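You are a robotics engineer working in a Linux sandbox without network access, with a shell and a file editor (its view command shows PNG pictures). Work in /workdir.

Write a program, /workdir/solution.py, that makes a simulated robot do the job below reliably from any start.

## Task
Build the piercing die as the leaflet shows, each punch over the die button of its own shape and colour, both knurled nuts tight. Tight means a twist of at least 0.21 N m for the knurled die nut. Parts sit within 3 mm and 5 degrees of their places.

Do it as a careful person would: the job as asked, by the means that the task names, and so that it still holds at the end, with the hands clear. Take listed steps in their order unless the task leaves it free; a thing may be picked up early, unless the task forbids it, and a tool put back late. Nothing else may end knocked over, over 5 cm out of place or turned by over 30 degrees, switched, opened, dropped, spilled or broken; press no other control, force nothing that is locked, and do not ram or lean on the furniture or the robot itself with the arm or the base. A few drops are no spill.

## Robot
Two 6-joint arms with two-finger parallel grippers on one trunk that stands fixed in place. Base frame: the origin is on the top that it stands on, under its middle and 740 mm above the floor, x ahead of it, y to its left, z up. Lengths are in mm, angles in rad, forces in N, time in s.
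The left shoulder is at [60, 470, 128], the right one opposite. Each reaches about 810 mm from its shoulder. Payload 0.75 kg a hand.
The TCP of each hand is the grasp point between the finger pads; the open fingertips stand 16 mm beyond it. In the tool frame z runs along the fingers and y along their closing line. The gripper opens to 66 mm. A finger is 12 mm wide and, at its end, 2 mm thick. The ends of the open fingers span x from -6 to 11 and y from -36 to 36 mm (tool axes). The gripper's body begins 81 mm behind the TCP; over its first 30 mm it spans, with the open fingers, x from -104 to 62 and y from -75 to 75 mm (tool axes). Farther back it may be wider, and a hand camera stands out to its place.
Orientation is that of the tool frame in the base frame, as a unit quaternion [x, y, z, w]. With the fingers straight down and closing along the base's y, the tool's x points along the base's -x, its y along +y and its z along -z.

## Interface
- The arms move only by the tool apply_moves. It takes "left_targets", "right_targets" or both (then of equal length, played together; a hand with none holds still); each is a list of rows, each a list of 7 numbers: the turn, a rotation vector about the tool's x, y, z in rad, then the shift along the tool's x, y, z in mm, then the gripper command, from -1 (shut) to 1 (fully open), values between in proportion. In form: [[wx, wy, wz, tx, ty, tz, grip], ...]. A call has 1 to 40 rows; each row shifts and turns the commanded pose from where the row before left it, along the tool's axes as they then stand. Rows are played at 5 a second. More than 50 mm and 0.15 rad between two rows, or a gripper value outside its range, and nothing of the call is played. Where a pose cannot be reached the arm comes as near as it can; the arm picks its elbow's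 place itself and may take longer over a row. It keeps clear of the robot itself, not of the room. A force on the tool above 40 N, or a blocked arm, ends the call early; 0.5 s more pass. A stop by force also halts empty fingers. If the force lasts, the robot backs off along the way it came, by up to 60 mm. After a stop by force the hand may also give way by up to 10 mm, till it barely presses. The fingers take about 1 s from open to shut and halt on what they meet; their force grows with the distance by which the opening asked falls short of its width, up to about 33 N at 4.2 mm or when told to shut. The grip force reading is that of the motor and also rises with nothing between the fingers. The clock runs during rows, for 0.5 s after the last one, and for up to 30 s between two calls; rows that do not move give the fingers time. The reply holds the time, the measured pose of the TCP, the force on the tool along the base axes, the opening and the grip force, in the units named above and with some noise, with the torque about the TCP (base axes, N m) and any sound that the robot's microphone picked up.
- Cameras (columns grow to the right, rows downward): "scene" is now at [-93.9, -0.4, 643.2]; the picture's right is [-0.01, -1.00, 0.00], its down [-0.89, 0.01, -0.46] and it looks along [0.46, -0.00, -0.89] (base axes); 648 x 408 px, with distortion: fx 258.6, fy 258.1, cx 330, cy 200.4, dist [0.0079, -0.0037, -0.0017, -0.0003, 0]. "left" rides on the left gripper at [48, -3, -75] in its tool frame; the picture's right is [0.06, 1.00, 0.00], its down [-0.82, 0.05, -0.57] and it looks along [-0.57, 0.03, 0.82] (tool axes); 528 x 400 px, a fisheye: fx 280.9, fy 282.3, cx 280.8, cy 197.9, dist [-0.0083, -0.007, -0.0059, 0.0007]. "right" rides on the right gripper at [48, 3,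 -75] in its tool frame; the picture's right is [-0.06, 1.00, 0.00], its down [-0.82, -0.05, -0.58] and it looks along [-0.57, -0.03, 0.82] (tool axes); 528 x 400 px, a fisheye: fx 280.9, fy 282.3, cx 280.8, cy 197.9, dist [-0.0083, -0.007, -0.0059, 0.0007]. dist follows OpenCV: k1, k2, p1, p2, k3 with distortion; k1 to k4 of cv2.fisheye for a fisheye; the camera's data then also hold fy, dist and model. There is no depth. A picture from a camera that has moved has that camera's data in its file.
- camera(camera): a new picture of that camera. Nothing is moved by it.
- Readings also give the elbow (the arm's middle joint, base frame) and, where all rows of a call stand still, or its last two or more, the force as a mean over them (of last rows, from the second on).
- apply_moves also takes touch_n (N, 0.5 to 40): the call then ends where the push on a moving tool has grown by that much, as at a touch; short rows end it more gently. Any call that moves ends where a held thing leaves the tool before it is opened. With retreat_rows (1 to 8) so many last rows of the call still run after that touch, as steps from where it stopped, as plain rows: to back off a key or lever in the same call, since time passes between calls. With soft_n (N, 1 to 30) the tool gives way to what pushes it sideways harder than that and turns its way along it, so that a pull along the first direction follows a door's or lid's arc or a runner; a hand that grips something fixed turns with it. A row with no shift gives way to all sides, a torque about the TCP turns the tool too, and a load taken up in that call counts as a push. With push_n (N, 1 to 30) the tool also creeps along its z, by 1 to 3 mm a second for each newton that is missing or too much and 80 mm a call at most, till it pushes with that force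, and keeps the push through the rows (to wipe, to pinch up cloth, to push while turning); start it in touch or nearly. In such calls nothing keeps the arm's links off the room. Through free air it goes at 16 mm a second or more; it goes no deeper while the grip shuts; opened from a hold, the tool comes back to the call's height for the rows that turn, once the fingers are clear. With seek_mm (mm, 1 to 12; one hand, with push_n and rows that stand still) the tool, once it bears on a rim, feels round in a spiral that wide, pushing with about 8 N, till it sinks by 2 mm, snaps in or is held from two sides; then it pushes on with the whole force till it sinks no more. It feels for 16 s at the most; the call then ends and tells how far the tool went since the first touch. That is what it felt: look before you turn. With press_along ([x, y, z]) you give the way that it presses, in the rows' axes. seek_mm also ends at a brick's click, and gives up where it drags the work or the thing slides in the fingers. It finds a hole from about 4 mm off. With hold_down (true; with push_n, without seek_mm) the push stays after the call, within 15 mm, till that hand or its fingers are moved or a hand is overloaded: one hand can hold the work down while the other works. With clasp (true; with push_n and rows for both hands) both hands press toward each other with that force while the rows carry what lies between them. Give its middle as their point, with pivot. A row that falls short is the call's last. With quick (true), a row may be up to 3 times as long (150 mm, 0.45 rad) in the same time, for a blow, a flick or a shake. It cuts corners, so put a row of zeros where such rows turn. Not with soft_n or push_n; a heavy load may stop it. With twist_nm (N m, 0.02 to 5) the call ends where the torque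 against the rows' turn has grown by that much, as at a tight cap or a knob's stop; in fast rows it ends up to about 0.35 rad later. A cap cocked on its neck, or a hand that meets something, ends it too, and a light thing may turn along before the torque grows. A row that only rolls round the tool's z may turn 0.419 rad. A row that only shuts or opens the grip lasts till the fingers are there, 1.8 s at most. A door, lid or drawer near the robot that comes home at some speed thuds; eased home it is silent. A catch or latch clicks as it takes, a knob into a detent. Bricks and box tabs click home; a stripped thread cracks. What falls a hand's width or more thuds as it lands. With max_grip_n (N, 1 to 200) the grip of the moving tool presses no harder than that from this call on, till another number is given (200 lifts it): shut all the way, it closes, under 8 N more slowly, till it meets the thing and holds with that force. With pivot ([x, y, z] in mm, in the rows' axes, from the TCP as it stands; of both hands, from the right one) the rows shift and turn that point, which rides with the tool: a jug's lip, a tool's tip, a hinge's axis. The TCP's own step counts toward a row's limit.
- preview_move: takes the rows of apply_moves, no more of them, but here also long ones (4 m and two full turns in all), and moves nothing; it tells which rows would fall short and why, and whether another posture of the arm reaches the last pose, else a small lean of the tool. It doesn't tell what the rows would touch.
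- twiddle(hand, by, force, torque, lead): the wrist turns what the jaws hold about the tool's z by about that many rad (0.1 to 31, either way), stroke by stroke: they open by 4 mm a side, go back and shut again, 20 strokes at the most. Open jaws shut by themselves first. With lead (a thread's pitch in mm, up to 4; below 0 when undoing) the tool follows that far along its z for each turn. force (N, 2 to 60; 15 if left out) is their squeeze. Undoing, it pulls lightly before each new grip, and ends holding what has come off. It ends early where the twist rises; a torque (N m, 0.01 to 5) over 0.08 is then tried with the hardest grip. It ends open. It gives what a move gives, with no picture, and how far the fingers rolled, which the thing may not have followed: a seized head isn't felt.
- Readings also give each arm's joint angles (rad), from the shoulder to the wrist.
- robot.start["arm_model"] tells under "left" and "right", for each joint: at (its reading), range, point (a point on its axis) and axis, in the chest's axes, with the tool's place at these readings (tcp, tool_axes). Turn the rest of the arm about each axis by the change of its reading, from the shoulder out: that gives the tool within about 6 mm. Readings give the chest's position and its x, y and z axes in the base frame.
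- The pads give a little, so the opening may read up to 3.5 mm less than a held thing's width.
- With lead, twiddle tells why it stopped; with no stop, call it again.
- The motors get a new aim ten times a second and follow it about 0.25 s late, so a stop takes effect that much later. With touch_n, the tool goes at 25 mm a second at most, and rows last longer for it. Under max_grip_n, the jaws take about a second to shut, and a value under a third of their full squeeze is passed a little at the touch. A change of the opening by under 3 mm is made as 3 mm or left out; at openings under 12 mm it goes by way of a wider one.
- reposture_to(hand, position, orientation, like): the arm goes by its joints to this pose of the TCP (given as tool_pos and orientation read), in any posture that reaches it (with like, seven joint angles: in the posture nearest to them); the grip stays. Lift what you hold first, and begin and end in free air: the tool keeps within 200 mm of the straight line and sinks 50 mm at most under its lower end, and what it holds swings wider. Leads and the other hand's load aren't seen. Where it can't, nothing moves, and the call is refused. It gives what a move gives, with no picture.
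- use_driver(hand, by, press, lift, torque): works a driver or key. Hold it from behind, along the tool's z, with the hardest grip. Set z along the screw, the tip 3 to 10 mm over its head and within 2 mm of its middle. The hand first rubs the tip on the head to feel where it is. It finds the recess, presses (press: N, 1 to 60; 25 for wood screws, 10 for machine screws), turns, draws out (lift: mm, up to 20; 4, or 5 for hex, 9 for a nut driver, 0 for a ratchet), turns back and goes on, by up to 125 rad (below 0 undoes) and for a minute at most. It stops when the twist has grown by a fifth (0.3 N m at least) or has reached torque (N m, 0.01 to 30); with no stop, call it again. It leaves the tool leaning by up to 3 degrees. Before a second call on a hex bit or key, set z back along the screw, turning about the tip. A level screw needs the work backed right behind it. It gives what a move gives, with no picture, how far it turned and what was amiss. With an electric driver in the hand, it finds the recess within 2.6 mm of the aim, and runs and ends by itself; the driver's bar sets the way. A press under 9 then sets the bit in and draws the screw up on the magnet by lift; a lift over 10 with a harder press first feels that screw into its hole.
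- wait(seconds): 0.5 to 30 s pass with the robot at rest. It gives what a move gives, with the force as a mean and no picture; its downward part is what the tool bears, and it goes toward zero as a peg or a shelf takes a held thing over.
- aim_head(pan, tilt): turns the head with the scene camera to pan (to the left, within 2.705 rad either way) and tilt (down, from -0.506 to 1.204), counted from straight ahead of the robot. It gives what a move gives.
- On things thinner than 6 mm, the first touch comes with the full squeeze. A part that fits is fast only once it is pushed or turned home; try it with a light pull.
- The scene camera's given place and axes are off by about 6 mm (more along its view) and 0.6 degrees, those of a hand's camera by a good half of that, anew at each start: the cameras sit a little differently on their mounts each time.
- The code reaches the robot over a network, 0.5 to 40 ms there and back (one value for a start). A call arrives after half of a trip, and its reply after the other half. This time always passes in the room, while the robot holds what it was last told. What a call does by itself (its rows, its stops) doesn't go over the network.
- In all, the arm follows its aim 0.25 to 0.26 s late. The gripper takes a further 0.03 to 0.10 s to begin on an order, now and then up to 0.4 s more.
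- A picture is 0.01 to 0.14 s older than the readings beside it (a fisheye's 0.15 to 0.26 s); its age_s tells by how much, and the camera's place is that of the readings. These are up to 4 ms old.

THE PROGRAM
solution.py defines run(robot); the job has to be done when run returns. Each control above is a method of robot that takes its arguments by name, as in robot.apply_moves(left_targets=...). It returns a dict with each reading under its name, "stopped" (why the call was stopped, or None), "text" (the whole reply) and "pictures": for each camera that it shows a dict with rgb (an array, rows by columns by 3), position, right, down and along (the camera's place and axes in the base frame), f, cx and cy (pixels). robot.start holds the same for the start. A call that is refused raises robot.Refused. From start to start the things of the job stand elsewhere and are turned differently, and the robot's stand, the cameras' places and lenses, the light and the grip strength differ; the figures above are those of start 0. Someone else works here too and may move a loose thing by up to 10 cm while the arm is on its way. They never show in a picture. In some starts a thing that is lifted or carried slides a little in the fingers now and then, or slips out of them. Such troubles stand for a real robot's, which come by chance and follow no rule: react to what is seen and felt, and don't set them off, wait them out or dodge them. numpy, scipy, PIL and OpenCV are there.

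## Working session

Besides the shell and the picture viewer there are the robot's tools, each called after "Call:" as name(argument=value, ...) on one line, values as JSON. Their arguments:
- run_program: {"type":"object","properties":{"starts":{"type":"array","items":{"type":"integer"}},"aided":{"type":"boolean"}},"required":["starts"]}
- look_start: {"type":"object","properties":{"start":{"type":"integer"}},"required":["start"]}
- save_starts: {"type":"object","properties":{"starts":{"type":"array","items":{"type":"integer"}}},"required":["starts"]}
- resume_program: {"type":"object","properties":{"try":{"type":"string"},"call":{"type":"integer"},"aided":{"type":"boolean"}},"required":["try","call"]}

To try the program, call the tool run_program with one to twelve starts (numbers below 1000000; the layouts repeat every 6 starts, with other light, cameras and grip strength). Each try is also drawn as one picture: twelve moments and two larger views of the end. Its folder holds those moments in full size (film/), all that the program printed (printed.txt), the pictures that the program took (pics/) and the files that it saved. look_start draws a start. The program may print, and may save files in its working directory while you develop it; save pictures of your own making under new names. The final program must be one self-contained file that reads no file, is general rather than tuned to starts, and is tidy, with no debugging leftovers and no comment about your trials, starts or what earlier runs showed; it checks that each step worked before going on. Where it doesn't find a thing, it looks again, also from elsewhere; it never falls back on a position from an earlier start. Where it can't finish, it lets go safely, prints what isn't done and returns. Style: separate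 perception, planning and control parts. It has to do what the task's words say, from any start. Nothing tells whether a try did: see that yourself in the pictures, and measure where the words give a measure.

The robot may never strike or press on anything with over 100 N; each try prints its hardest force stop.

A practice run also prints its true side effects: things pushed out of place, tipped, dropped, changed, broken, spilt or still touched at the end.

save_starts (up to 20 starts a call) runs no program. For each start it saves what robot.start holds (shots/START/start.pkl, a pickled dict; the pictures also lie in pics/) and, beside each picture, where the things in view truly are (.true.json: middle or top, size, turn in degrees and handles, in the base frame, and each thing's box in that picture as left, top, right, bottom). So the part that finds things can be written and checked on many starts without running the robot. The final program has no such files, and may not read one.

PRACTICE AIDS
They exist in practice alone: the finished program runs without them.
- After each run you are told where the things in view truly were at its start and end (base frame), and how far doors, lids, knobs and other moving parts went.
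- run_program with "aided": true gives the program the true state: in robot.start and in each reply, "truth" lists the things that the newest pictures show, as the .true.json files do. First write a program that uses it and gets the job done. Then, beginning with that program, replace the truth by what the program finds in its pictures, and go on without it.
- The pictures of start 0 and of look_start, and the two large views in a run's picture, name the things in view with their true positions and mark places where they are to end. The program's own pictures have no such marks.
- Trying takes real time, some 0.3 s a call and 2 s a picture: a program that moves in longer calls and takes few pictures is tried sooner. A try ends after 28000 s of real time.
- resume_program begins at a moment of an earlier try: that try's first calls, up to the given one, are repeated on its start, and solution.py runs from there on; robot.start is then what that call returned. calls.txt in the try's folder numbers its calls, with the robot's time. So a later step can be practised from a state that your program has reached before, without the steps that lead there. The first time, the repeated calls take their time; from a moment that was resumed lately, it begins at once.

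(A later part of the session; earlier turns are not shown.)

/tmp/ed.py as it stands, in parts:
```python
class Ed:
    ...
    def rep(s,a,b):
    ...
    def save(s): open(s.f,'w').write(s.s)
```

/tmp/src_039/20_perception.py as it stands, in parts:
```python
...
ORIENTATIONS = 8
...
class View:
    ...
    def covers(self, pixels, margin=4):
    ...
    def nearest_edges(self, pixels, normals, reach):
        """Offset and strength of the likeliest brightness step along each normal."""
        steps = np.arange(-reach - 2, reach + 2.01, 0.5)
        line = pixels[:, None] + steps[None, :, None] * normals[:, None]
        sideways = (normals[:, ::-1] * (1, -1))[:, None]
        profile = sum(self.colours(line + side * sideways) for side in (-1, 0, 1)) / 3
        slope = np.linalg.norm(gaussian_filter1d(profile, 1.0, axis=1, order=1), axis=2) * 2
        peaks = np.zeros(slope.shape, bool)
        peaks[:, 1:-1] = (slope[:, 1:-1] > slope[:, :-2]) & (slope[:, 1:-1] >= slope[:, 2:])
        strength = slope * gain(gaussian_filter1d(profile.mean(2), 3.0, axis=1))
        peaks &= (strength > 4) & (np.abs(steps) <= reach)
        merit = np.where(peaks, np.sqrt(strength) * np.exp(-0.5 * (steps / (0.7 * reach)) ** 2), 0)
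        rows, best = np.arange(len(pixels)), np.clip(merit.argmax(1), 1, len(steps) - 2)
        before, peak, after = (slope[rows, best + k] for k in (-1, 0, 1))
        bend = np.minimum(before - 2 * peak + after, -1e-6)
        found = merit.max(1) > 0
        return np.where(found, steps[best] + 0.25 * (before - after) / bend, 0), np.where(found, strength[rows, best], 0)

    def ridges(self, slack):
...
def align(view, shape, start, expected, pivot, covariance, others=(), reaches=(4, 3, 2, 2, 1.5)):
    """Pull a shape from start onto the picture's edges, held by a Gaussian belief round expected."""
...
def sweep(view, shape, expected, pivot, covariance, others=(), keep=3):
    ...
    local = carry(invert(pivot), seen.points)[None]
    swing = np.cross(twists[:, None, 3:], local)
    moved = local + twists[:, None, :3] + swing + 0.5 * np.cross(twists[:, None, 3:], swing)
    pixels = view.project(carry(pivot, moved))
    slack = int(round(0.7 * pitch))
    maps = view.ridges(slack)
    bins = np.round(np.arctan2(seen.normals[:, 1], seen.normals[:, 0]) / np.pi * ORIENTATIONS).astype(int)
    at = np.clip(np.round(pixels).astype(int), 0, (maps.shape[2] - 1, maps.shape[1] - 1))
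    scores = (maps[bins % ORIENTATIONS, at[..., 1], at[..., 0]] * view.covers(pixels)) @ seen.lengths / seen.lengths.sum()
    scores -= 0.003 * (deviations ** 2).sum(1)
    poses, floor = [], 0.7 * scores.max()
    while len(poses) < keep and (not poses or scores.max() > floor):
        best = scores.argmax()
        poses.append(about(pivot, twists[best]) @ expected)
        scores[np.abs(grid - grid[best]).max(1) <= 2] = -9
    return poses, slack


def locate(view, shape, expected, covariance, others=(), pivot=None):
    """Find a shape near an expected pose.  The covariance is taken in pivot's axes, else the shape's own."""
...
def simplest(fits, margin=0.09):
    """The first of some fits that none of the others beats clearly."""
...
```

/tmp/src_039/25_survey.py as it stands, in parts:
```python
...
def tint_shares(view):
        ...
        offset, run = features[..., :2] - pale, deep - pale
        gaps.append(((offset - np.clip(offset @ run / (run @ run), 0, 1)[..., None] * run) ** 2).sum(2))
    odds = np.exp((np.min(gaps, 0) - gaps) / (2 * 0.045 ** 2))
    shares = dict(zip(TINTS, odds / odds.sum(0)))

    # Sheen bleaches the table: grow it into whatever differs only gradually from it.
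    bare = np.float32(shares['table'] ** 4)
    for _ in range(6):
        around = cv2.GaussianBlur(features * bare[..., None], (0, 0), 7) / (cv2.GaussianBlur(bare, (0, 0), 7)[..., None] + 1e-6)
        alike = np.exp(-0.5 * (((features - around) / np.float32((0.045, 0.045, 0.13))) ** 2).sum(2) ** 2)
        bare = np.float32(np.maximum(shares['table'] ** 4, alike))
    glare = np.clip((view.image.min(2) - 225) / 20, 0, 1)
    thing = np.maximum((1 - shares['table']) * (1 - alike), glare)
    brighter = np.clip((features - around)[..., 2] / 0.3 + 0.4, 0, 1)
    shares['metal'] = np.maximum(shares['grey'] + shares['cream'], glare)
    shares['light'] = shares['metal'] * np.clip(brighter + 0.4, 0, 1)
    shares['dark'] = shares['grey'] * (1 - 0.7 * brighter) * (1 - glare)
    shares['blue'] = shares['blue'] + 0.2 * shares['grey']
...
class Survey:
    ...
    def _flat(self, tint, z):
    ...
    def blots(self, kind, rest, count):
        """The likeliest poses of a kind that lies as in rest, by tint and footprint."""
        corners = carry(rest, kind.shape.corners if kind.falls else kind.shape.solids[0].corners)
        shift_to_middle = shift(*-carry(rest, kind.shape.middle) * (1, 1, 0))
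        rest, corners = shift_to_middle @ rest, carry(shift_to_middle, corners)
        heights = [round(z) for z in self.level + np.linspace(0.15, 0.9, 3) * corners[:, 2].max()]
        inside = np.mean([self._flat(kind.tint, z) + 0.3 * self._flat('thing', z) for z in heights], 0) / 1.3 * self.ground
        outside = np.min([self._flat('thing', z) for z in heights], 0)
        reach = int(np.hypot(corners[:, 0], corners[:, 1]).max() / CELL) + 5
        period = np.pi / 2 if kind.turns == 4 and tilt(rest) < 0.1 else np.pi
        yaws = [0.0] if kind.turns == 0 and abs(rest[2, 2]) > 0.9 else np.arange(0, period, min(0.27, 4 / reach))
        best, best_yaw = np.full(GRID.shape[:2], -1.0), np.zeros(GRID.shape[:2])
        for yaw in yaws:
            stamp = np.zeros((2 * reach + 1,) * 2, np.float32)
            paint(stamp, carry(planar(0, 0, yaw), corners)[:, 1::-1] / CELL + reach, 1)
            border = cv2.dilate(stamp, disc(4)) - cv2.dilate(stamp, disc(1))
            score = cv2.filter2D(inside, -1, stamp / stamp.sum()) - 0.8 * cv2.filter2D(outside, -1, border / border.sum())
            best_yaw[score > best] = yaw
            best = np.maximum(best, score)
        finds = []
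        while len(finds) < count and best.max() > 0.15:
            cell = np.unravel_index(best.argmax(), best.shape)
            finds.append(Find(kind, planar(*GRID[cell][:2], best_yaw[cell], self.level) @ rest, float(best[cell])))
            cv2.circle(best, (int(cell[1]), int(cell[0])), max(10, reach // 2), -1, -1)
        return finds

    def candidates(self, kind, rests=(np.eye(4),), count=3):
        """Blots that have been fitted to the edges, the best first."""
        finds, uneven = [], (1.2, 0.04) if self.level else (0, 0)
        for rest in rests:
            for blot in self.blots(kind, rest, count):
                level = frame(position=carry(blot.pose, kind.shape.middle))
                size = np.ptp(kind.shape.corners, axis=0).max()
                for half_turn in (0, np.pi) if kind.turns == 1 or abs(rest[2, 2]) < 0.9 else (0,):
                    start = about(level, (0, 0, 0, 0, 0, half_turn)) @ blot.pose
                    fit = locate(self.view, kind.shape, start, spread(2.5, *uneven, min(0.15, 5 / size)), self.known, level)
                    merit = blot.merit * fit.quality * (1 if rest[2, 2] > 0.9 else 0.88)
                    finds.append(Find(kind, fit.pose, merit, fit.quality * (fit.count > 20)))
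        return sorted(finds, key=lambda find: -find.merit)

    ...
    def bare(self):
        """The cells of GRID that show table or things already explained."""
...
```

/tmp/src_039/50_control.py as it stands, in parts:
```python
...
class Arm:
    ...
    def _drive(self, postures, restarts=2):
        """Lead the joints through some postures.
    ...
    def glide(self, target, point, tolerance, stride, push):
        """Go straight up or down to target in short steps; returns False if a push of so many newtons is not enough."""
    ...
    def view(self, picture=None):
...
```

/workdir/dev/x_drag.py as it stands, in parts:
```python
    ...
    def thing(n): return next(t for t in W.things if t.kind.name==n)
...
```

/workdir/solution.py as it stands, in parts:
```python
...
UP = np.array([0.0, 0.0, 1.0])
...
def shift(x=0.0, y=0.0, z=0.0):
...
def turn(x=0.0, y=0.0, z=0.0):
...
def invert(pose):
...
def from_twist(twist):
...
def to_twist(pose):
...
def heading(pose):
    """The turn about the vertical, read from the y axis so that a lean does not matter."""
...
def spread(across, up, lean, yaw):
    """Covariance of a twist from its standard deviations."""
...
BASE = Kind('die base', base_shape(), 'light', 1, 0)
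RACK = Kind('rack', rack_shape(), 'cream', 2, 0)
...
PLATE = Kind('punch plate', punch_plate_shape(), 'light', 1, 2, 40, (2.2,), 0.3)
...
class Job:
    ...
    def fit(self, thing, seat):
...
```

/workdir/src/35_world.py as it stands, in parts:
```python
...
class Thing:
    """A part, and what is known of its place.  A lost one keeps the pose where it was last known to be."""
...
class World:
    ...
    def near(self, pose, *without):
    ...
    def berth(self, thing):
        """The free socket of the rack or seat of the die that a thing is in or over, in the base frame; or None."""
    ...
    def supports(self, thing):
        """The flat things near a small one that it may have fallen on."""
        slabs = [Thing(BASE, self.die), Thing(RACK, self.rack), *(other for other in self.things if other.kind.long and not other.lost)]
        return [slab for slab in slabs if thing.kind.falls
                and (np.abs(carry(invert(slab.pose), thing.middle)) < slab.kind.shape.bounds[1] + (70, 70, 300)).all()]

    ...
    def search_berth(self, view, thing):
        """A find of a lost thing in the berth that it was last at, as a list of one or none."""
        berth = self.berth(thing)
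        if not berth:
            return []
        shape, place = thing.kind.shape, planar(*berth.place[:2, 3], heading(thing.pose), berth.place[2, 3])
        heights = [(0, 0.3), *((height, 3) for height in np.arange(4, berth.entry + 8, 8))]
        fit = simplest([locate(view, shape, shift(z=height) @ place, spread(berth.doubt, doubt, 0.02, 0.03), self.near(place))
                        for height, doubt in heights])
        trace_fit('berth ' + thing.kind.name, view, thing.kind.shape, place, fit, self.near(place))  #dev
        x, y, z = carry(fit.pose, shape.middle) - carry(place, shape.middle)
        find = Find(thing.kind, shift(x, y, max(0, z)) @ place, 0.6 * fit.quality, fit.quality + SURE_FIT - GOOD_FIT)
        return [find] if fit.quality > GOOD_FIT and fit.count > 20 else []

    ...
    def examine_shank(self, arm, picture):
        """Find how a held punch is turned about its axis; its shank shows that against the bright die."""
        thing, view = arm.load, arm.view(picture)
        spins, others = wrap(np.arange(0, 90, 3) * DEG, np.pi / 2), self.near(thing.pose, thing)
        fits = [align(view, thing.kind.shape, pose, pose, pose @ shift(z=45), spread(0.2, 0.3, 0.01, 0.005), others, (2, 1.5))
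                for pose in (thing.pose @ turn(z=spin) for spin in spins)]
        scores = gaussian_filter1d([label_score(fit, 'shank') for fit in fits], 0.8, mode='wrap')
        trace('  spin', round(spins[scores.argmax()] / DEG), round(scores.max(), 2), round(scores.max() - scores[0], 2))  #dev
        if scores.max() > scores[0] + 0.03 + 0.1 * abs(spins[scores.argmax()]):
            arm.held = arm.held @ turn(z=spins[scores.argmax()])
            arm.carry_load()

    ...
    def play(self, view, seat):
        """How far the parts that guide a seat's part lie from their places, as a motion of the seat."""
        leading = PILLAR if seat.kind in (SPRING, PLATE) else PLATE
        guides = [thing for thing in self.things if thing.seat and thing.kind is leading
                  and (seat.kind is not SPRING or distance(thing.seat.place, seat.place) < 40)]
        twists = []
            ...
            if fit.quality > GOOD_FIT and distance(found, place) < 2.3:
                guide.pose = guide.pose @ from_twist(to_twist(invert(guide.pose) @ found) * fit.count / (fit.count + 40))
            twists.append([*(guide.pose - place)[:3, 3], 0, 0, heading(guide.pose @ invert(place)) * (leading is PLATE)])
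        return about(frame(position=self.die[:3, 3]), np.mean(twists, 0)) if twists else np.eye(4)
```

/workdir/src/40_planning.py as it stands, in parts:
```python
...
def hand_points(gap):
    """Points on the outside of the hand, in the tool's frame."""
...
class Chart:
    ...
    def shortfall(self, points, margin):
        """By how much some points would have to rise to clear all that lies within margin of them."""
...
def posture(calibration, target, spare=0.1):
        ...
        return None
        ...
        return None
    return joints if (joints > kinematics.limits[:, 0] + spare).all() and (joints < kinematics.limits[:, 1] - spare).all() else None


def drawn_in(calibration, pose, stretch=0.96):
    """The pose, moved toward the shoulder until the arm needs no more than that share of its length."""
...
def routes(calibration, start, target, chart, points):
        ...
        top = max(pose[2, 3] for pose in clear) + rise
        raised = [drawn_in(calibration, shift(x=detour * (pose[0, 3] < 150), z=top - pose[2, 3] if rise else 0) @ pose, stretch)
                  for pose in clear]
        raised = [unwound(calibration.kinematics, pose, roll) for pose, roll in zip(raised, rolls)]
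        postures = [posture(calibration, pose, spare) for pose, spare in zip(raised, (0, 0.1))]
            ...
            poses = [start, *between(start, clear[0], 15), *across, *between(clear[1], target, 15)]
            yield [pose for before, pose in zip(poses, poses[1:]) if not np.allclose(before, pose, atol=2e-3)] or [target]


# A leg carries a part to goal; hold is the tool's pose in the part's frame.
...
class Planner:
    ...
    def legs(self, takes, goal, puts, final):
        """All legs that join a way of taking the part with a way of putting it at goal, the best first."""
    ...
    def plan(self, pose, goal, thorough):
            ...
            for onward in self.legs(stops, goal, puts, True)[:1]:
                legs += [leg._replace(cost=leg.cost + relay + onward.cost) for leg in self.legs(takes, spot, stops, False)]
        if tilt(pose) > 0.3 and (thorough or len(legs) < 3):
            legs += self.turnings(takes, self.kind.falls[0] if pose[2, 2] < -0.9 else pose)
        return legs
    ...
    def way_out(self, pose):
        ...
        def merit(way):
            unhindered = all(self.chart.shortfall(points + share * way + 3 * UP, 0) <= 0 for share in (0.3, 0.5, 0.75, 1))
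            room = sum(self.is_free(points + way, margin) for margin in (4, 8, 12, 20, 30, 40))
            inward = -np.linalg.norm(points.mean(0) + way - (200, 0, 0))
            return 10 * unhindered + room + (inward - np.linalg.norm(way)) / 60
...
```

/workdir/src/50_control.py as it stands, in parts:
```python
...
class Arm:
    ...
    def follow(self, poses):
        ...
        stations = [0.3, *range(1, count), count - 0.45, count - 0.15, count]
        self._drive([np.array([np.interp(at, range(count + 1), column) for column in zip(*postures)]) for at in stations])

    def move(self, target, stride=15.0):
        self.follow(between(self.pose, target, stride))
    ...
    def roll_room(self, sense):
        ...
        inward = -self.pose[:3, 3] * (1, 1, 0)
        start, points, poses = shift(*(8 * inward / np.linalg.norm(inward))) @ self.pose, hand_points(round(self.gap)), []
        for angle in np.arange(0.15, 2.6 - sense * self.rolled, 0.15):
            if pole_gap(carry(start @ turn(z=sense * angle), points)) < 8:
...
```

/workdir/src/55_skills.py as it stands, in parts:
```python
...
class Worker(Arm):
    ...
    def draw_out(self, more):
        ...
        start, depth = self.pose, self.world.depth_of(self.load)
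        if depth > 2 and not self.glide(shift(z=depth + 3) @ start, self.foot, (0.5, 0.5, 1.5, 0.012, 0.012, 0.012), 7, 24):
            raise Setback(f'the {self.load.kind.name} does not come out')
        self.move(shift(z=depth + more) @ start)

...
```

```bash
cd /workdir; cp solution.py /tmp/sol_before_wrap.py; cd dev; python3 - <<'E'
from ed import Ed
Ed('20_perception.py').rep("""        return np.where(found, steps[best] + 0.25 * (before - after) / bend, 0), np.where(found, strength[rows, best], 0)
""","""        return (np.where(found, steps[best] + 0.25 * (before - after) / bend, 0),
                np.where(found, strength[rows, best], 0))
""").rep("""    scores = (maps[bins % ORIENTATIONS, at[..., 1], at[..., 0]] * view.covers(pixels)) @ seen.lengths / seen.lengths.sum()
""","""    scores = ((maps[bins % ORIENTATIONS, at[..., 1], at[..., 0]] * view.covers(pixels))
              @ seen.lengths / seen.lengths.sum())
""").save()
Ed('25_survey.py').rep("""        around = cv2.GaussianBlur(features * bare[..., None], (0, 0), 7) / (cv2.GaussianBlur(bare, (0, 0), 7)[..., None] + 1e-6)
""","""        around = (cv2.GaussianBlur(features * bare[..., None], (0, 0), 7)
                  / (cv2.GaussianBlur(bare, (0, 0), 7)[..., None] + 1e-6))
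""").rep("""        inside = np.mean([self._flat(kind.tint, z) + 0.3 * self._flat('thing', z) for z in heights], 0) / 1.3 * self.ground
""","""        inside = (np.mean([self._flat(kind.tint, z) + 0.3 * self._flat('thing', z) for z in heights], 0)
                  / 1.3 * self.ground)
""").rep("""            score = cv2.filter2D(inside, -1, stamp / stamp.sum()) - 0.8 * cv2.filter2D(outside, -1, border / border.sum())
""","""            score = (cv2.filter2D(inside, -1, stamp / stamp.sum())
                     - 0.8 * cv2.filter2D(outside, -1, border / border.sum()))
""").rep("""                    fit = locate(self.view, kind.shape, start, spread(2.5, *uneven, min(0.15, 5 / size)), self.known, level)
""","""                    fit = locate(self.view, kind.shape, start, spread(2.5, *uneven, min(0.15, 5 / size)),
                                 self.known, level)
""").save()
Ed('35_world.py').rep("""        slabs = [Thing(BASE, self.die), Thing(RACK, self.rack), *(other for other in self.things if other.kind.long and not other.lost)]
""","""        slabs = [Thing(BASE, self.die), Thing(RACK, self.rack),
                 *(other for other in self.things if other.kind.long and not other.lost)]
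""").rep("""        fit = simplest([locate(view, shape, shift(z=height) @ place, spread(berth.doubt, doubt, 0.02, 0.03), self.near(place))
                        for height, doubt in heights])
""","""        fit = simplest([locate(view, shape, shift(z=height) @ place, spread(berth.doubt, doubt, 0.02, 0.03),
                               self.near(place)) for height, doubt in heights])
""").rep("""        fits = [align(view, thing.kind.shape, pose, pose, pose @ shift(z=45), spread(0.2, 0.3, 0.01, 0.005), others, (2, 1.5))
                for pose in (thing.pose @ turn(z=spin) for spin in spins)]
""","""        fits = [align(view, thing.kind.shape, pose, pose, pose @ shift(z=45), spread(0.2, 0.3, 0.01, 0.005),
                      others, (2, 1.5)) for pose in (thing.pose @ turn(z=spin) for spin in spins)]
""").rep("""                guide.pose = guide.pose @ from_twist(to_twist(invert(guide.pose) @ found) * fit.count / (fit.count + 40))
""","""                guide.pose = guide.pose @ from_twist(to_twist(invert(guide.pose) @ found)
                                                     * fit.count / (fit.count + 40))
""").rep("""            twists.append([*(guide.pose - place)[:3, 3], 0, 0, heading(guide.pose @ invert(place)) * (leading is PLATE)])
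""","""            twists.append([*(guide.pose - place)[:3, 3], 0, 0,
                           heading(guide.pose @ invert(place)) * (leading is PLATE)])
""").save()
Ed('40_planning.py').rep("""    return joints if (joints > kinematics.limits[:, 0] + spare).all() and (joints < kinematics.limits[:, 1] - spare).all() else None
""","""    low, high = kinematics.limits[:, 0] + spare, kinematics.limits[:, 1] - spare
    return joints if (joints > low).all() and (joints < high).all() else None
""").rep("""        raised = [drawn_in(calibration, shift(x=detour * (pose[0, 3] < 150), z=top - pose[2, 3] if rise else 0) @ pose, stretch)
                  for pose in clear]
""","""        raised = [drawn_in(calibration, shift(x=detour * (pose[0, 3] < 150), z=top - pose[2, 3] if rise else 0) @ pose,
                           stretch) for pose in clear]
""").rep("""            yield [pose for before, pose in zip(poses, poses[1:]) if not np.allclose(before, pose, atol=2e-3)] or [target]
""","""            yield [pose for before, pose in zip(poses, poses[1:])
                   if not np.allclose(before, pose, atol=2e-3)] or [target]
""").rep("""                legs += [leg._replace(cost=leg.cost + relay + onward.cost) for leg in self.legs(takes, spot, stops, False)]
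""","""                legs += [leg._replace(cost=leg.cost + relay + onward.cost)
                         for leg in self.legs(takes, spot, stops, False)]
""").rep("""            unhindered = all(self.chart.shortfall(points + share * way + 3 * UP, 0) <= 0 for share in (0.3, 0.5, 0.75, 1))
""","""            unhindered = all(self.chart.shortfall(points + share * way + 3 * UP, 0) <= 0
                             for share in (0.3, 0.5, 0.75, 1))
""").save()
Ed('50_control.py').rep("""        self._drive([np.array([np.interp(at, range(count + 1), column) for column in zip(*postures)]) for at in stations])
""","""        self._drive([np.array([np.interp(at, range(count + 1), column) for column in zip(*postures)])
                     for at in stations])
""").rep("""        start, points, poses = shift(*(8 * inward / np.linalg.norm(inward))) @ self.pose, hand_points(round(self.gap)), []
""","""        start = shift(*(8 * inward / np.linalg.norm(inward))) @ self.pose
        points, poses = hand_points(round(self.gap)), []
""").save()
Ed('55_skills.py').rep("""        if depth > 2 and not self.glide(shift(z=depth + 3) @ start, self.foot, (0.5, 0.5, 1.5, 0.012, 0.012, 0.012), 7, 24):
""","""        if depth > 2 and not self.glide(shift(z=depth + 3) @ start, self.foot,
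                                        (0.5, 0.5, 1.5, 0.012, 0.012, 0.012), 7, 24):
""").save()
E
cd ..; python3 dev/build.py final; awk 'length($0)>120 {print FNR": "$0}' solution.py; python3 - <<'E'
import ast,difflib
a=ast.unparse(ast.parse(open('/tmp/sol_before_wrap.py').read())).splitlines();b=ast.unparse(ast.parse(open('/workdir/solution.py').read())).splitlines()
for l in difflib.unified_diff(a,b,n=0,lineterm=''): print(l)
E
cp -r src /tmp/src_040; cp solution.py /tmp/solution_040.py
```

```text
--- 
+++ 
@@ -1351 +1351,2 @@
-    return joints if (joints > kinematics.limits[:, 0] + spare).all() and (joints < kinematics.limits[:, 1] - spare).all() else None
+    low, high = (kinematics.limits[:, 0] + spare, kinematics.limits[:, 1] - spare)
+    return joints if (joints > low).all() and (joints < high).all() else None
@@ -1832 +1833,2 @@
-        start, points, poses = (shift(*8 * inward / np.linalg.norm(inward)) @ self.pose, hand_points(round(self.gap)), [])
+        start = shift(*8 * inward / np.linalg.norm(inward)) @ self.pose
+        points, poses = (hand_points(round(self.gap)), [])
```

Call:
run_program(starts=[48,49,50,51,52,53,54,55,56,57,58,59])

```text
start 48: the program ran to its end; ended at 2597 s after 2169 calls; force stops 2, the hardest at 40 N; side effects: none; picture: runs/040_start48/film.png
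truly, at the start (base frame, mm): die pillar middle [70.0, -305.0, 56.0], turned 90.0 degrees; die pillar middle [70.0, -267.0, 56.0], turned 90.0 degrees; round die button middle [134.0, -205.0, 10.0], turned 123.0 degrees; diamond die button middle [208.0, -89.0, 10.0], turned 66.0 degrees; cross die button middle [173.0, -305.0, 10.0], turned 85.0 degrees; bronze stripper middle [289.0, -172.0, 5.0], turned 91.0 degrees; pillar spring middle [338.0, 41.0, 23.0], turned 91.0 degrees; pillar spring middle [279.0, 132.0, 23.0], turned 81.0 degrees; punch plate middle [198.0, 310.0, 23.0], turned 90.0 degrees; round piercing punch middle [70.0, -185.0, 30.0], turned 90.0 degrees; diamond piercing punch middle [70.0, -143.0, 30.0], turned 90.0 degrees; cross piercing punch middle [70.0, -227.0, 30.0], turned 90.0 degrees; top shoe middle [55.0, 223.0, 17.0], turned 61.0 degrees; knurled die nut middle [268.0, 208.0, 10.0], turned -95.0 degrees; knurled die nut middle [286.0, 266.0, 10.0], turned -121.0 degrees
truly, at the end (base frame, mm): die pillar middle [139.0, -35.0, 55.0], turned 75.0 degrees; die pillar middle [141.0, 135.0, 55.0], turned -60.0 degrees; bronze stripper middle [140.0, 50.0, 40.0], turned 90.0 degrees; pillar spring middle [139.0, -35.0, 45.0], turned 61.0 degrees; pillar spring middle [141.0, 135.0, 45.0], turned 63.0 degrees; punch plate middle [140.0, 51.0, 90.0], turned 89.0 degrees; top shoe middle [140.0, 51.0, 105.0], turned -91.0 degrees; knurled die nut middle [139.0, -7.0, 110.0], turned 173.0 degrees; knurled die nut middle [141.0, 109.0, 110.0], turned -151.0 degrees
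Setback: the top shoe is not where it was.
The die is built and both nuts are tight.

start 49: the program ran to its end; ended at 2878 s after 2442 calls; force stops 0; side effects: none; picture: runs/040_start49/film.png
truly, at the start (base frame, mm): die pillar middle [70.0, -305.0, 56.0], turned 90.0 degrees; die pillar middle [70.0, -267.0, 56.0], turned 90.0 degrees; round die button middle [179.0, -224.0, 10.0], turned 52.0 degrees; diamond die button middle [145.0, -102.0, 10.0], turned 89.0 degrees; cross die button middle [160.0, -306.0, 10.0], turned 62.0 degrees; bronze stripper middle [275.0, -155.0, 5.0], turned 86.0 degrees; pillar spring middle [163.0, -159.0, 23.0], turned 69.0 degrees; pillar spring middle [249.0, 83.0, 23.0], turned 55.0 degrees; punch plate middle [167.0, 314.0, 23.0], turned 89.0 degrees; round piercing punch middle [70.0, -185.0, 30.0], turned 90.0 degrees; diamond piercing punch middle [70.0, -143.0, 30.0], turned 90.0 degrees; cross piercing punch middle [70.0, -227.0, 30.0], turned 90.0 degrees; top shoe middle [70.0, 223.0, 17.0], turned 67.0 degrees; knurled die nut middle [262.0, 244.0, 10.0], turned -105.0 degrees; knurled die nut middle [332.0, 199.0, 10.0], turned -89.0 degrees
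truly, at the end (base frame, mm): die pillar middle [139.0, -35.0, 55.0], turned 90.0 degrees; die pillar middle [141.0, 136.0, 55.0], turned -78.0 degrees; bronze stripper middle [140.0, 50.0, 40.0], turned 90.0 degrees; pillar spring middle [139.0, -35.0, 45.0], turned 83.0 degrees; pillar spring middle [140.0, 136.0, 45.0], turned 38.0 degrees; punch plate middle [140.0, 51.0, 90.0], turned 89.0 degrees; top shoe middle [140.0, 51.0, 105.0], turned 89.0 degrees; knurled die nut middle [141.0, 109.0, 110.0], turned -138.0 degrees; knurled die nut middle [140.0, -7.0, 110.0], turned -66.0 degrees
Setback: the round punch does not go in.
The die is built and both nuts are tight.

start 50: the program ran to its end; ended at 2540 s after 2126 calls; force stops 0; side effects: none; picture: runs/040_start50/film.png
truly, at the start (base frame, mm): die pillar middle [230.0, 355.0, 56.0], turned -90.0 degrees; die pillar middle [230.0, 317.0, 56.0], turned -90.0 degrees; round die button middle [163.0, 139.0, 10.0], turned -96.0 degrees; diamond die button middle [177.0, 193.0, 10.0], turned -79.0 degrees; cross die button middle [18.0, 322.0, 10.0], turned -57.0 degrees; bronze stripper middle [75.0, 268.0, 5.0], turned -95.0 degrees; pillar spring middle [69.0, 114.0, 23.0], turned -97.0 degrees; pillar spring middle [18.0, 115.0, 23.0], turned -87.0 degrees; punch plate middle [126.0, -244.0, 23.0], turned -78.0 degrees; round piercing punch middle [230.0, 235.0, 30.0], turned -90.0 degrees; diamond piercing punch middle [230.0, 193.0, 30.0], turned -90.0 degrees; cross piercing punch middle [230.0, 277.0, 30.0], turned -90.0 degrees; top shoe middle [277.0, -192.0, 17.0], turned -112.0 degrees; knurled die nut middle [-20.0, -106.0, 10.0], turned 52.0 degrees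; knurled die nut middle [48.0, -305.0, 10.0], turned 84.0 degrees; leaflet middle [485.0, 66.0, 133.0], turned -96.0 degrees
truly, at the end (base frame, mm): die pillar middle [159.0, -85.0, 55.0], turned -127.0 degrees; die pillar middle [160.0, 85.0, 55.0], turned -89.0 degrees; bronze stripper middle [160.0, 0.0, 40.0], turned -90.0 degrees; pillar spring middle [160.0, 85.0, 45.0], turned -144.0 degrees; pillar spring middle [160.0, -85.0, 45.0], turned -75.0 degrees; punch plate middle [159.0, 0.0, 90.0], turned -90.0 degrees; top shoe middle [159.0, 0.0, 105.0], turned -90.0 degrees; knurled die nut middle [160.0, 58.0, 110.0], turned -10.0 degrees; knurled die nut middle [159.0, -58.0, 110.0], turned 90.0 degrees; screw carton middle [545.0, 460.0, 30.0], turned -85.0 degrees; leaflet middle [485.0, 66.0, 133.0], turned -96.0 degrees
The die is built and both nuts are tight.

start 51: the program ran to its end; ended at 2103 s after 1773 calls; force stops 0; side effects: none; picture: runs/040_start51/film.png
truly, at the start (base frame, mm): die pillar middle [230.0, 355.0, 56.0], turned -90.0 degrees; die pillar middle [230.0, 317.0, 56.0], turned -90.0 degrees; round die button middle [58.0, 159.0, 10.0], turned -92.0 degrees; diamond die button middle [170.0, 209.0, 10.0], turned -110.0 degrees; cross die button middle [183.0, 268.0, 10.0], turned -85.0 degrees; bronze stripper middle [-21.0, 260.0, 5.0], turned -89.0 degrees; pillar spring middle [104.0, 166.0, 23.0], turned -75.0 degrees; pillar spring middle [71.0, 78.0, 23.0], turned -91.0 degrees; punch plate middle [147.0, -282.0, 23.0], turned -89.0 degrees; round piercing punch middle [230.0, 235.0, 30.0], turned -90.0 degrees; diamond piercing punch middle [230.0, 193.0, 30.0], turned -90.0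 degrees; cross piercing punch middle [230.0, 277.0, 30.0], turned -90.0 degrees; top shoe middle [277.0, -211.0, 17.0], turned -76.0 degrees; knurled die nut middle [45.0, -101.0, 10.0], turned 76.0 degrees; knurled die nut middle [62.0, -266.0, 10.0], turned 110.0 degrees; screw carton middle [545.0, 460.0, 30.0], turned -85.0 degrees
truly, at the end (base frame, mm): die pillar middle [161.0, 85.0, 55.0], turned -71.0 degrees; die pillar middle [160.0, -86.0, 55.0], turned 74.0 degrees; bronze stripper middle [160.0, 0.0, 40.0], turned -90.0 degrees; pillar spring middle [161.0, 85.0, 45.0], turned -75.0 degrees; pillar spring middle [160.0, -86.0, 45.0], turned -91.0 degrees; punch plate middle [160.0, -1.0, 90.0], turned -91.0 degrees; top shoe middle [160.0, -1.0, 105.0], turned -91.0 degrees; knurled die nut middle [159.0, -59.0, 110.0], turned 173.0 degrees; knurled die nut middle [161.0, 57.0, 110.0], turned -158.0 degrees; screw carton middle [545.0, 460.0, 30.0], turned -85.0 degrees; leaflet middle [474.0, 19.0, 133.0], turned -86.0 degrees
The die is built and both nuts are tight.

start 52: the program ran to its end; ended at 2285 s after 1925 calls; force stops 0; side effects: none; picture: runs/040_start52/film.png
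truly, at the start (base frame, mm): die pillar middle [230.0, 405.0, 56.0], turned -90.0 degrees; die pillar middle [230.0, 367.0, 56.0], turned -90.0 degrees; round die button middle [176.0, 248.0, 10.0], turned -72.0 degrees; diamond die button middle [164.0, 198.0, 10.0], turned -67.0 degrees; cross die button middle [145.0, 313.0, 10.0], turned -93.0 degrees; bronze stripper middle [29.0, 299.0, 5.0], turned -118.0 degrees; pillar spring middle [51.0, 151.0, 23.0], turned -59.0 degrees; pillar spring middle [-8.0, 120.0, 23.0], turned -60.0 degrees; punch plate middle [113.0, -222.0, 23.0], turned -80.0 degrees; round piercing punch middle [230.0, 285.0, 30.0], turned -90.0 degrees; diamond piercing punch middle [230.0, 243.0, 30.0], turned -90.0 degrees; cross piercing punch middle [230.0, 327.0, 30.0], turned -90.0 degrees; top shoe middle [229.0, -262.0, 17.0], turned -80.0 degrees; knurled die nut middle [-7.0, -90.0, 10.0], turned 103.0 degrees; knurled die nut middle [-26.0, -172.0, 10.0], turned 68.0 degrees; leaflet middle [461.0, 158.0, 133.0], turned -100.0 degrees
truly, at the end (base frame, mm): die pillar middle [160.0, 135.0, 55.0], turned -105.0 degrees; die pillar middle [160.0, -35.0, 55.0], turned 103.0 degrees; bronze stripper middle [160.0, 50.0, 40.0], turned -90.0 degrees; pillar spring middle [160.0, 135.0, 45.0], turned -61.0 degrees; pillar spring middle [160.0, -35.0, 45.0], turned -64.0 degrees; punch plate middle [160.0, 50.0, 90.0], turned -90.0 degrees; top shoe middle [160.0, 50.0, 105.0], turned 90.0 degrees; knurled die nut middle [160.0, 108.0, 110.0], turned 89.0 degrees; knurled die nut middle [159.0, -8.0, 110.0], turned 25.0 degrees; leaflet middle [461.0, 158.0, 133.0], turned -100.0 degrees; screw carton middle [545.0, 510.0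, 30.0], turned -85.0 degrees
Setback: the spring is not where it was.
The die is built and both nuts are tight.

start 53: the program ran to its end; ended at 3335 s after 2926 calls; force stops 3, the hardest at 52 N; side effects: none; picture: runs/040_start53/film.png
truly, at the start (base frame, mm): die pillar middle [230.0, 305.0, 56.0], turned -90.0 degrees; die pillar middle [230.0, 267.0, 56.0], turned -90.0 degrees; round die button middle [130.0, 223.0, 10.0], turned -88.0 degrees; diamond die button middle [165.0, 109.0, 10.0], turned -118.0 degrees; cross die button middle [172.0, 165.0, 10.0], turned -122.0 degrees; bronze stripper middle [34.0, 195.0, 5.0], turned -76.0 degrees; pillar spring middle [77.0, 63.0, 23.0], turned -88.0 degrees; pillar spring middle [44.0, -78.0, 23.0], turned -71.0 degrees; punch plate middle [147.0, -305.0, 23.0], turned -75.0 degrees; round piercing punch middle [230.0, 185.0, 30.0], turned -90.0 degrees; diamond piercing punch middle [230.0, 143.0, 30.0], turned -90.0 degrees; cross piercing punch middle [230.0, 227.0, 30.0], turned -90.0 degrees; top shoe middle [270.0, -261.0, 17.0], turned -104.0 degrees; knurled die nut middle [24.0, -179.0, 10.0], turned 85.0 degrees; knurled die nut middle [29.0, -316.0, 10.0], turned 109.0 degrees; leaflet middle [472.0, -13.0, 133.0], turned -85.0 degrees
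truly, at the end (base frame, mm): die pillar middle [159.0, -135.0, 55.0], turned -124.0 degrees; die pillar middle [161.0, 35.0, 55.0], turned -83.0 degrees; bronze stripper middle [160.0, -50.0, 40.0], turned -90.0 degrees; pillar spring middle [161.0, 35.0, 45.0], turned -164.0 degrees; pillar spring middle [160.0, -135.0, 45.0], turned -69.0 degrees; punch plate middle [160.0, -50.0, 90.0], turned -91.0 degrees; top shoe middle [160.0, -50.0, 105.0], turned -91.0 degrees; knurled die nut middle [161.0, 8.0, 110.0], turned -55.0 degrees; knurled die nut middle [159.0, -108.0, 110.0], turned -72.0 degrees; screw carton middle [545.0, 410.0, 30.0], turned -85.0 degrees; leaflet middle [472.0, -13.0, 133.0], turned -85.0 degrees
Setback: the stripper has slipped out of the fingers.
Setback: the left arm was stopped: stopped in row 4 (left hand): the force on the tool passed its limit at 40 N (the readings are from after the stop); the commanded pose is now the measured one.
Setback: the nut is not between the fingers.
The die is built and both nuts are tight.

start 54: the program ran to its end; ended at 2770 s after 2368 calls; force stops 4, the hardest at 40 N; side effects: none; picture: runs/040_start54/film.png
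truly, at the start (base frame, mm): die pillar middle [70.0, -305.0, 56.0], turned 90.0 degrees; die pillar middle [70.0, -267.0, 56.0], turned 90.0 degrees; round die button middle [134.0, -205.0, 10.0], turned 123.0 degrees; diamond die button middle [208.0, -89.0, 10.0], turned 66.0 degrees; cross die button middle [173.0, -305.0, 10.0], turned 85.0 degrees; bronze stripper middle [289.0, -172.0, 5.0], turned 91.0 degrees; pillar spring middle [338.0, 41.0, 23.0], turned 91.0 degrees; pillar spring middle [279.0, 132.0, 23.0], turned 81.0 degrees; punch plate middle [198.0, 310.0, 23.0], turned 90.0 degrees; round piercing punch middle [70.0, -185.0, 30.0], turned 90.0 degrees; diamond piercing punch middle [70.0, -143.0, 30.0], turned 90.0 degrees; cross piercing punch middle [70.0, -227.0, 30.0], turned 90.0 degrees; top shoe middle [55.0, 223.0, 17.0], turned 61.0 degrees; knurled die nut middle [268.0, 208.0, 10.0], turned -95.0 degrees; knurled die nut middle [286.0, 266.0, 10.0], turned -121.0 degrees
truly, at the end (base frame, mm): die pillar middle [139.0, -35.0, 55.0], turned 60.0 degrees; die pillar middle [141.0, 135.0, 55.0], turned -60.0 degrees; bronze stripper middle [140.0, 50.0, 40.0], turned 90.0 degrees; pillar spring middle [139.0, -35.0, 45.0], turned 43.0 degrees; pillar spring middle [140.0, 135.0, 45.0], turned 63.0 degrees; punch plate middle [140.0, 50.0, 90.0], turned 89.0 degrees; top shoe middle [140.0, 50.0, 105.0], turned 89.0 degrees; knurled die nut middle [139.0, -8.0, 110.0], turned -160.0 degrees; knurled die nut middle [141.0, 108.0, 111.0], turned -145.0 degrees
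Setback: the nut is not between the fingers.
The die is built and both nuts are tight.

start 55: the program ran to its end; ended at 2354 s after 1996 calls; force stops 0; side effects: none; picture: runs/040_start55/film.png
truly, at the start (base frame, mm): die pillar middle [70.0, -305.0, 56.0], turned 90.0 degrees; die pillar middle [70.0, -267.0, 56.0], turned 90.0 degrees; round die button middle [179.0, -224.0, 10.0], turned 52.0 degrees; diamond die button middle [145.0, -102.0, 10.0], turned 89.0 degrees; cross die button middle [160.0, -306.0, 10.0], turned 62.0 degrees; bronze stripper middle [275.0, -155.0, 5.0], turned 86.0 degrees; pillar spring middle [163.0, -159.0, 23.0], turned 69.0 degrees; pillar spring middle [249.0, 83.0, 23.0], turned 55.0 degrees; punch plate middle [167.0, 314.0, 23.0], turned 89.0 degrees; round piercing punch middle [70.0, -185.0, 30.0], turned 90.0 degrees; diamond piercing punch middle [70.0, -143.0, 30.0], turned 90.0 degrees; cross piercing punch middle [70.0, -227.0, 30.0], turned 90.0 degrees; top shoe middle [70.0, 223.0, 17.0], turned 67.0 degrees; knurled die nut middle [262.0, 244.0, 10.0], turned -105.0 degrees; knurled die nut middle [332.0, 199.0, 10.0], turned -89.0 degrees
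truly, at the end (base frame, mm): die pillar middle [140.0, -35.0, 55.0], turned 121.0 degrees; die pillar middle [141.0, 135.0, 55.0], turned -75.0 degrees; bronze stripper middle [140.0, 50.0, 40.0], turned 90.0 degrees; pillar spring middle [140.0, -35.0, 45.0], turned 82.0 degrees; pillar spring middle [141.0, 135.0, 45.0], turned 37.0 degrees; punch plate middle [141.0, 50.0, 90.0], turned 89.0 degrees; top shoe middle [141.0, 50.0, 105.0], turned 89.0 degrees; knurled die nut middle [141.0, 108.0, 110.0], turned -145.0 degrees; knurled die nut middle [140.0, -8.0, 110.0], turned -84.0 degrees
Setback: the punch plate has slid too far in the fingers.
Setback: the punch plate has slipped out of the fingers.
The die is built and both nuts are tight.

start 56: the program ran to its end; ended at 2412 s after 2033 calls; force stops 0; side effects: none; picture: runs/040_start56/film.png
truly, at the start (base frame, mm): die pillar middle [230.0, 355.0, 56.0], turned -90.0 degrees; die pillar middle [230.0, 317.0, 56.0], turned -90.0 degrees; round die button middle [163.0, 139.0, 10.0], turned -96.0 degrees; diamond die button middle [177.0, 193.0, 10.0], turned -79.0 degrees; cross die button middle [18.0, 322.0, 10.0], turned -57.0 degrees; bronze stripper middle [75.0, 268.0, 5.0], turned -95.0 degrees; pillar spring middle [69.0, 114.0, 23.0], turned -97.0 degrees; pillar spring middle [18.0, 115.0, 23.0], turned -87.0 degrees; punch plate middle [126.0, -244.0, 23.0], turned -78.0 degrees; round piercing punch middle [230.0, 235.0, 30.0], turned -90.0 degrees; diamond piercing punch middle [230.0, 193.0, 30.0], turned -90.0 degrees; cross piercing punch middle [230.0, 277.0, 30.0], turned -90.0 degrees; top shoe middle [277.0, -192.0, 17.0], turned -112.0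 degrees; knurled die nut middle [-20.0, -106.0, 10.0], turned 52.0 degrees; knurled die nut middle [48.0, -305.0, 10.0], turned 84.0 degrees; screw carton middle [545.0, 460.0, 30.0], turned -85.0 degrees
truly, at the end (base frame, mm): die pillar middle [160.0, 85.0, 55.0], turned -73.0 degrees; die pillar middle [160.0, -85.0, 55.0], turned 91.0 degrees; bronze stripper middle [160.0, 0.0, 40.0], turned -90.0 degrees; pillar spring middle [161.0, 85.0, 45.0], turned 176.0 degrees; pillar spring middle [160.0, -85.0, 45.0], turned -118.0 degrees; punch plate middle [160.0, 0.0, 90.0], turned -90.0 degrees; top shoe middle [160.0, 0.0, 105.0], turned -90.0 degrees; knurled die nut middle [160.0, 58.0, 110.0], turned 4.0 degrees; knurled die nut middle [160.0, -58.0, 110.0], turned 100.0 degrees; screw carton middle [545.0, 460.0, 30.0], turned -85.0 degrees; leaflet middle [485.0, 66.0, 133.0], turned -96.0 degrees
Setback: the stripper has slipped out of the fingers.
Setback: the stripper has slipped out of the fingers.
The die is built and both nuts are tight.

start 57: the program ran to its end; ended at 2225 s after 1841 calls; force stops 0; side effects: none; picture: runs/040_start57/film.png
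truly, at the start (base frame, mm): die pillar middle [230.0, 355.0, 56.0], turned -90.0 degrees; die pillar middle [230.0, 317.0, 56.0], turned -90.0 degrees; round die button middle [58.0, 159.0, 10.0], turned -92.0 degrees; diamond die button middle [170.0, 209.0, 10.0], turned -110.0 degrees; cross die button middle [183.0, 268.0, 10.0], turned -85.0 degrees; bronze stripper middle [-21.0, 260.0, 5.0], turned -89.0 degrees; pillar spring middle [104.0, 166.0, 23.0], turned -75.0 degrees; pillar spring middle [71.0, 78.0, 23.0], turned -91.0 degrees; punch plate middle [147.0, -282.0, 23.0], turned -89.0 degrees; round piercing punch middle [230.0, 235.0, 30.0], turned -90.0 degrees; diamond piercing punch middle [230.0, 193.0, 30.0], turned -90.0 degrees; cross piercing punch middle [230.0, 277.0, 30.0], turned -90.0 degrees; top shoe middle [277.0, -211.0, 17.0], turned -76.0 degrees; knurled die nut middle [45.0, -101.0, 10.0], turned 76.0 degrees; knurled die nut middle [62.0, -266.0, 10.0], turned 110.0 degrees; screw carton middle [545.0, 460.0, 30.0], turned -85.0 degrees
truly, at the end (base frame, mm): die pillar middle [160.0, 85.0, 55.0], turned 102.0 degrees; die pillar middle [160.0, -85.0, 55.0], turned 70.0 degrees; bronze stripper middle [160.0, 0.0, 40.0], turned -90.0 degrees; pillar spring middle [160.0, 85.0, 45.0], turned -77.0 degrees; pillar spring middle [160.0, -85.0, 45.0], turned -93.0 degrees; punch plate middle [160.0, 0.0, 90.0], turned -90.0 degrees; top shoe middle [160.0, -1.0, 105.0], turned -90.0 degrees; knurled die nut middle [160.0, 58.0, 110.0], turned -76.0 degrees; knurled die nut middle [159.0, -58.0, 110.0], turned 95.0 degrees; screw carton middle [545.0, 460.0, 30.0], turned -85.0 degrees; leaflet middle [474.0, 19.0,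 133.0], turned -86.0 degrees
The die is built and both nuts are tight.

start 58: the program ran to its end; ended at 2352 s after 1978 calls; force stops 0; side effects: none; picture: runs/040_start58/film.png
truly, at the start (base frame, mm): die pillar middle [230.0, 405.0, 56.0], turned -90.0 degrees; die pillar middle [230.0, 367.0, 56.0], turned -90.0 degrees; round die button middle [176.0, 248.0, 10.0], turned -72.0 degrees; diamond die button middle [164.0, 198.0, 10.0], turned -67.0 degrees; cross die button middle [145.0, 313.0, 10.0], turned -93.0 degrees; bronze stripper middle [29.0, 299.0, 5.0], turned -118.0 degrees; pillar spring middle [51.0, 151.0, 23.0], turned -59.0 degrees; pillar spring middle [-8.0, 120.0, 23.0], turned -60.0 degrees; punch plate middle [113.0, -222.0, 23.0], turned -80.0 degrees; round piercing punch middle [230.0, 285.0, 30.0], turned -90.0 degrees; diamond piercing punch middle [230.0, 243.0, 30.0], turned -90.0 degrees; cross piercing punch middle [230.0, 327.0, 30.0], turned -90.0 degrees; top shoe middle [229.0, -262.0, 17.0], turned -80.0 degrees; knurled die nut middle [-7.0, -90.0, 10.0], turned 103.0 degrees; knurled die nut middle [-26.0, -172.0, 10.0], turned 68.0 degrees; leaflet middle [461.0, 158.0, 133.0], turned -100.0 degrees
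truly, at the end (base frame, mm): die pillar middle [160.0, 136.0, 55.0], turned -106.0 degrees; die pillar middle [159.0, -34.0, 55.0], turned 117.0 degrees; bronze stripper middle [160.0, 50.0, 40.0], turned -90.0 degrees; pillar spring middle [160.0, -34.0, 45.0], turned -45.0 degrees; pillar spring middle [160.0, 136.0, 45.0], turned 101.0 degrees; punch plate middle [160.0, 51.0, 90.0], turned -91.0 degrees; top shoe middle [159.0, 51.0, 105.0], turned 89.0 degrees; knurled die nut middle [160.0, 109.0, 110.0], turned -50.0 degrees; knurled die nut middle [159.0, -7.0, 110.0], turned 46.0 degrees; leaflet middle [461.0, 158.0, 133.0], turned -100.0 degrees; screw carton middle [545.0, 510.0, 30.0], turned -85.0 degrees
Setback: the stripper has slid too far in the fingers.
Setback: the stripper has slipped out of the fingers.
The die is built and both nuts are tight.

start 59: the program ran to its end; ended at 2535 s after 2193 calls; force stops 0; side effects: none; picture: runs/040_start59/film.png
truly, at the start (base frame, mm): die pillar middle [230.0, 305.0, 56.0], turned -90.0 degrees; die pillar middle [230.0, 267.0, 56.0], turned -90.0 degrees; round die button middle [130.0, 223.0, 10.0], turned -88.0 degrees; diamond die button middle [165.0, 109.0, 10.0], turned -118.0 degrees; cross die button middle [172.0, 165.0, 10.0], turned -122.0 degrees; bronze stripper middle [34.0, 195.0, 5.0], turned -76.0 degrees; pillar spring middle [77.0, 63.0, 23.0], turned -88.0 degrees; pillar spring middle [44.0, -78.0, 23.0], turned -71.0 degrees; punch plate middle [147.0, -305.0, 23.0], turned -75.0 degrees; round piercing punch middle [230.0, 185.0, 30.0], turned -90.0 degrees; diamond piercing punch middle [230.0, 143.0, 30.0], turned -90.0 degrees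; cross piercing punch middle [230.0, 227.0, 30.0], turned -90.0 degrees; top shoe middle [270.0, -261.0, 17.0], turned -104.0 degrees; knurled die nut middle [24.0, -179.0, 10.0], turned 85.0 degrees; knurled die nut middle [29.0, -316.0, 10.0], turned 109.0 degrees; leaflet middle [472.0, -13.0, 133.0], turned -85.0 degrees
truly, at the end (base frame, mm): die pillar middle [159.0, -135.0, 55.0], turned -121.0 degrees; die pillar middle [161.0, 35.0, 55.0], turned -82.0 degrees; bronze stripper middle [160.0, -50.0, 40.0], turned -90.0 degrees; pillar spring middle [161.0, 35.0, 45.0], turned -164.0 degrees; pillar spring middle [159.0, -135.0, 45.0], turned -71.0 degrees; punch plate middle [160.0, -50.0, 90.0], turned -91.0 degrees; top shoe middle [160.0, -50.0, 105.0], turned -91.0 degrees; knurled die nut middle [161.0, 8.0, 111.0], turned -36.0 degrees; knurled die nut middle [159.0, -108.0, 110.0], turned -125.0 degrees; screw carton middle [545.0, 410.0, 30.0], turned -85.0 degrees; leaflet middle [472.0, -13.0, 133.0], turned -85.0 degrees
The die is built and both nuts are tight.
```

```bash
cd /workdir; ls runs/040_start54 runs/040_start54/film; ls runs/040_start54/pics | tail -5; for s in 54 59; do echo == $s; grep -n "twist" runs/040_start$s/calls.txt | tail -5 | cut -c1-300; tail -3 runs/040_start$s/calls.txt | cut -c1-300; done; for s in 48 53 54; do echo == $s; grep -n -i "limit" runs/040_start$s/calls.txt | cut -c1-260; done
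```

```text
runs/040_start54:
calls.txt
film
film.png
pics
printed.txt
solution.py

runs/040_start54/film:
00_0s.png
01_70s.png
02_168s.png
03_260s.png
04_501s.png
05_770s.png
06_1053s.png
07_1435s.png
08_1960s.png
09_2228s.png
10_2478s.png
11_2770s.png
983_right.png
988_right.json
988_right.png
998_right.json
998_right.png
== 54
2366 2764.2 s camera
2367 2764.4 s preview_move
2368 2770.0 s apply_moves
== 59
2191 2529.8 s camera
2192 2530.0 s preview_move
2193 2535.2 s apply_moves
== 48
== 53
== 54
```

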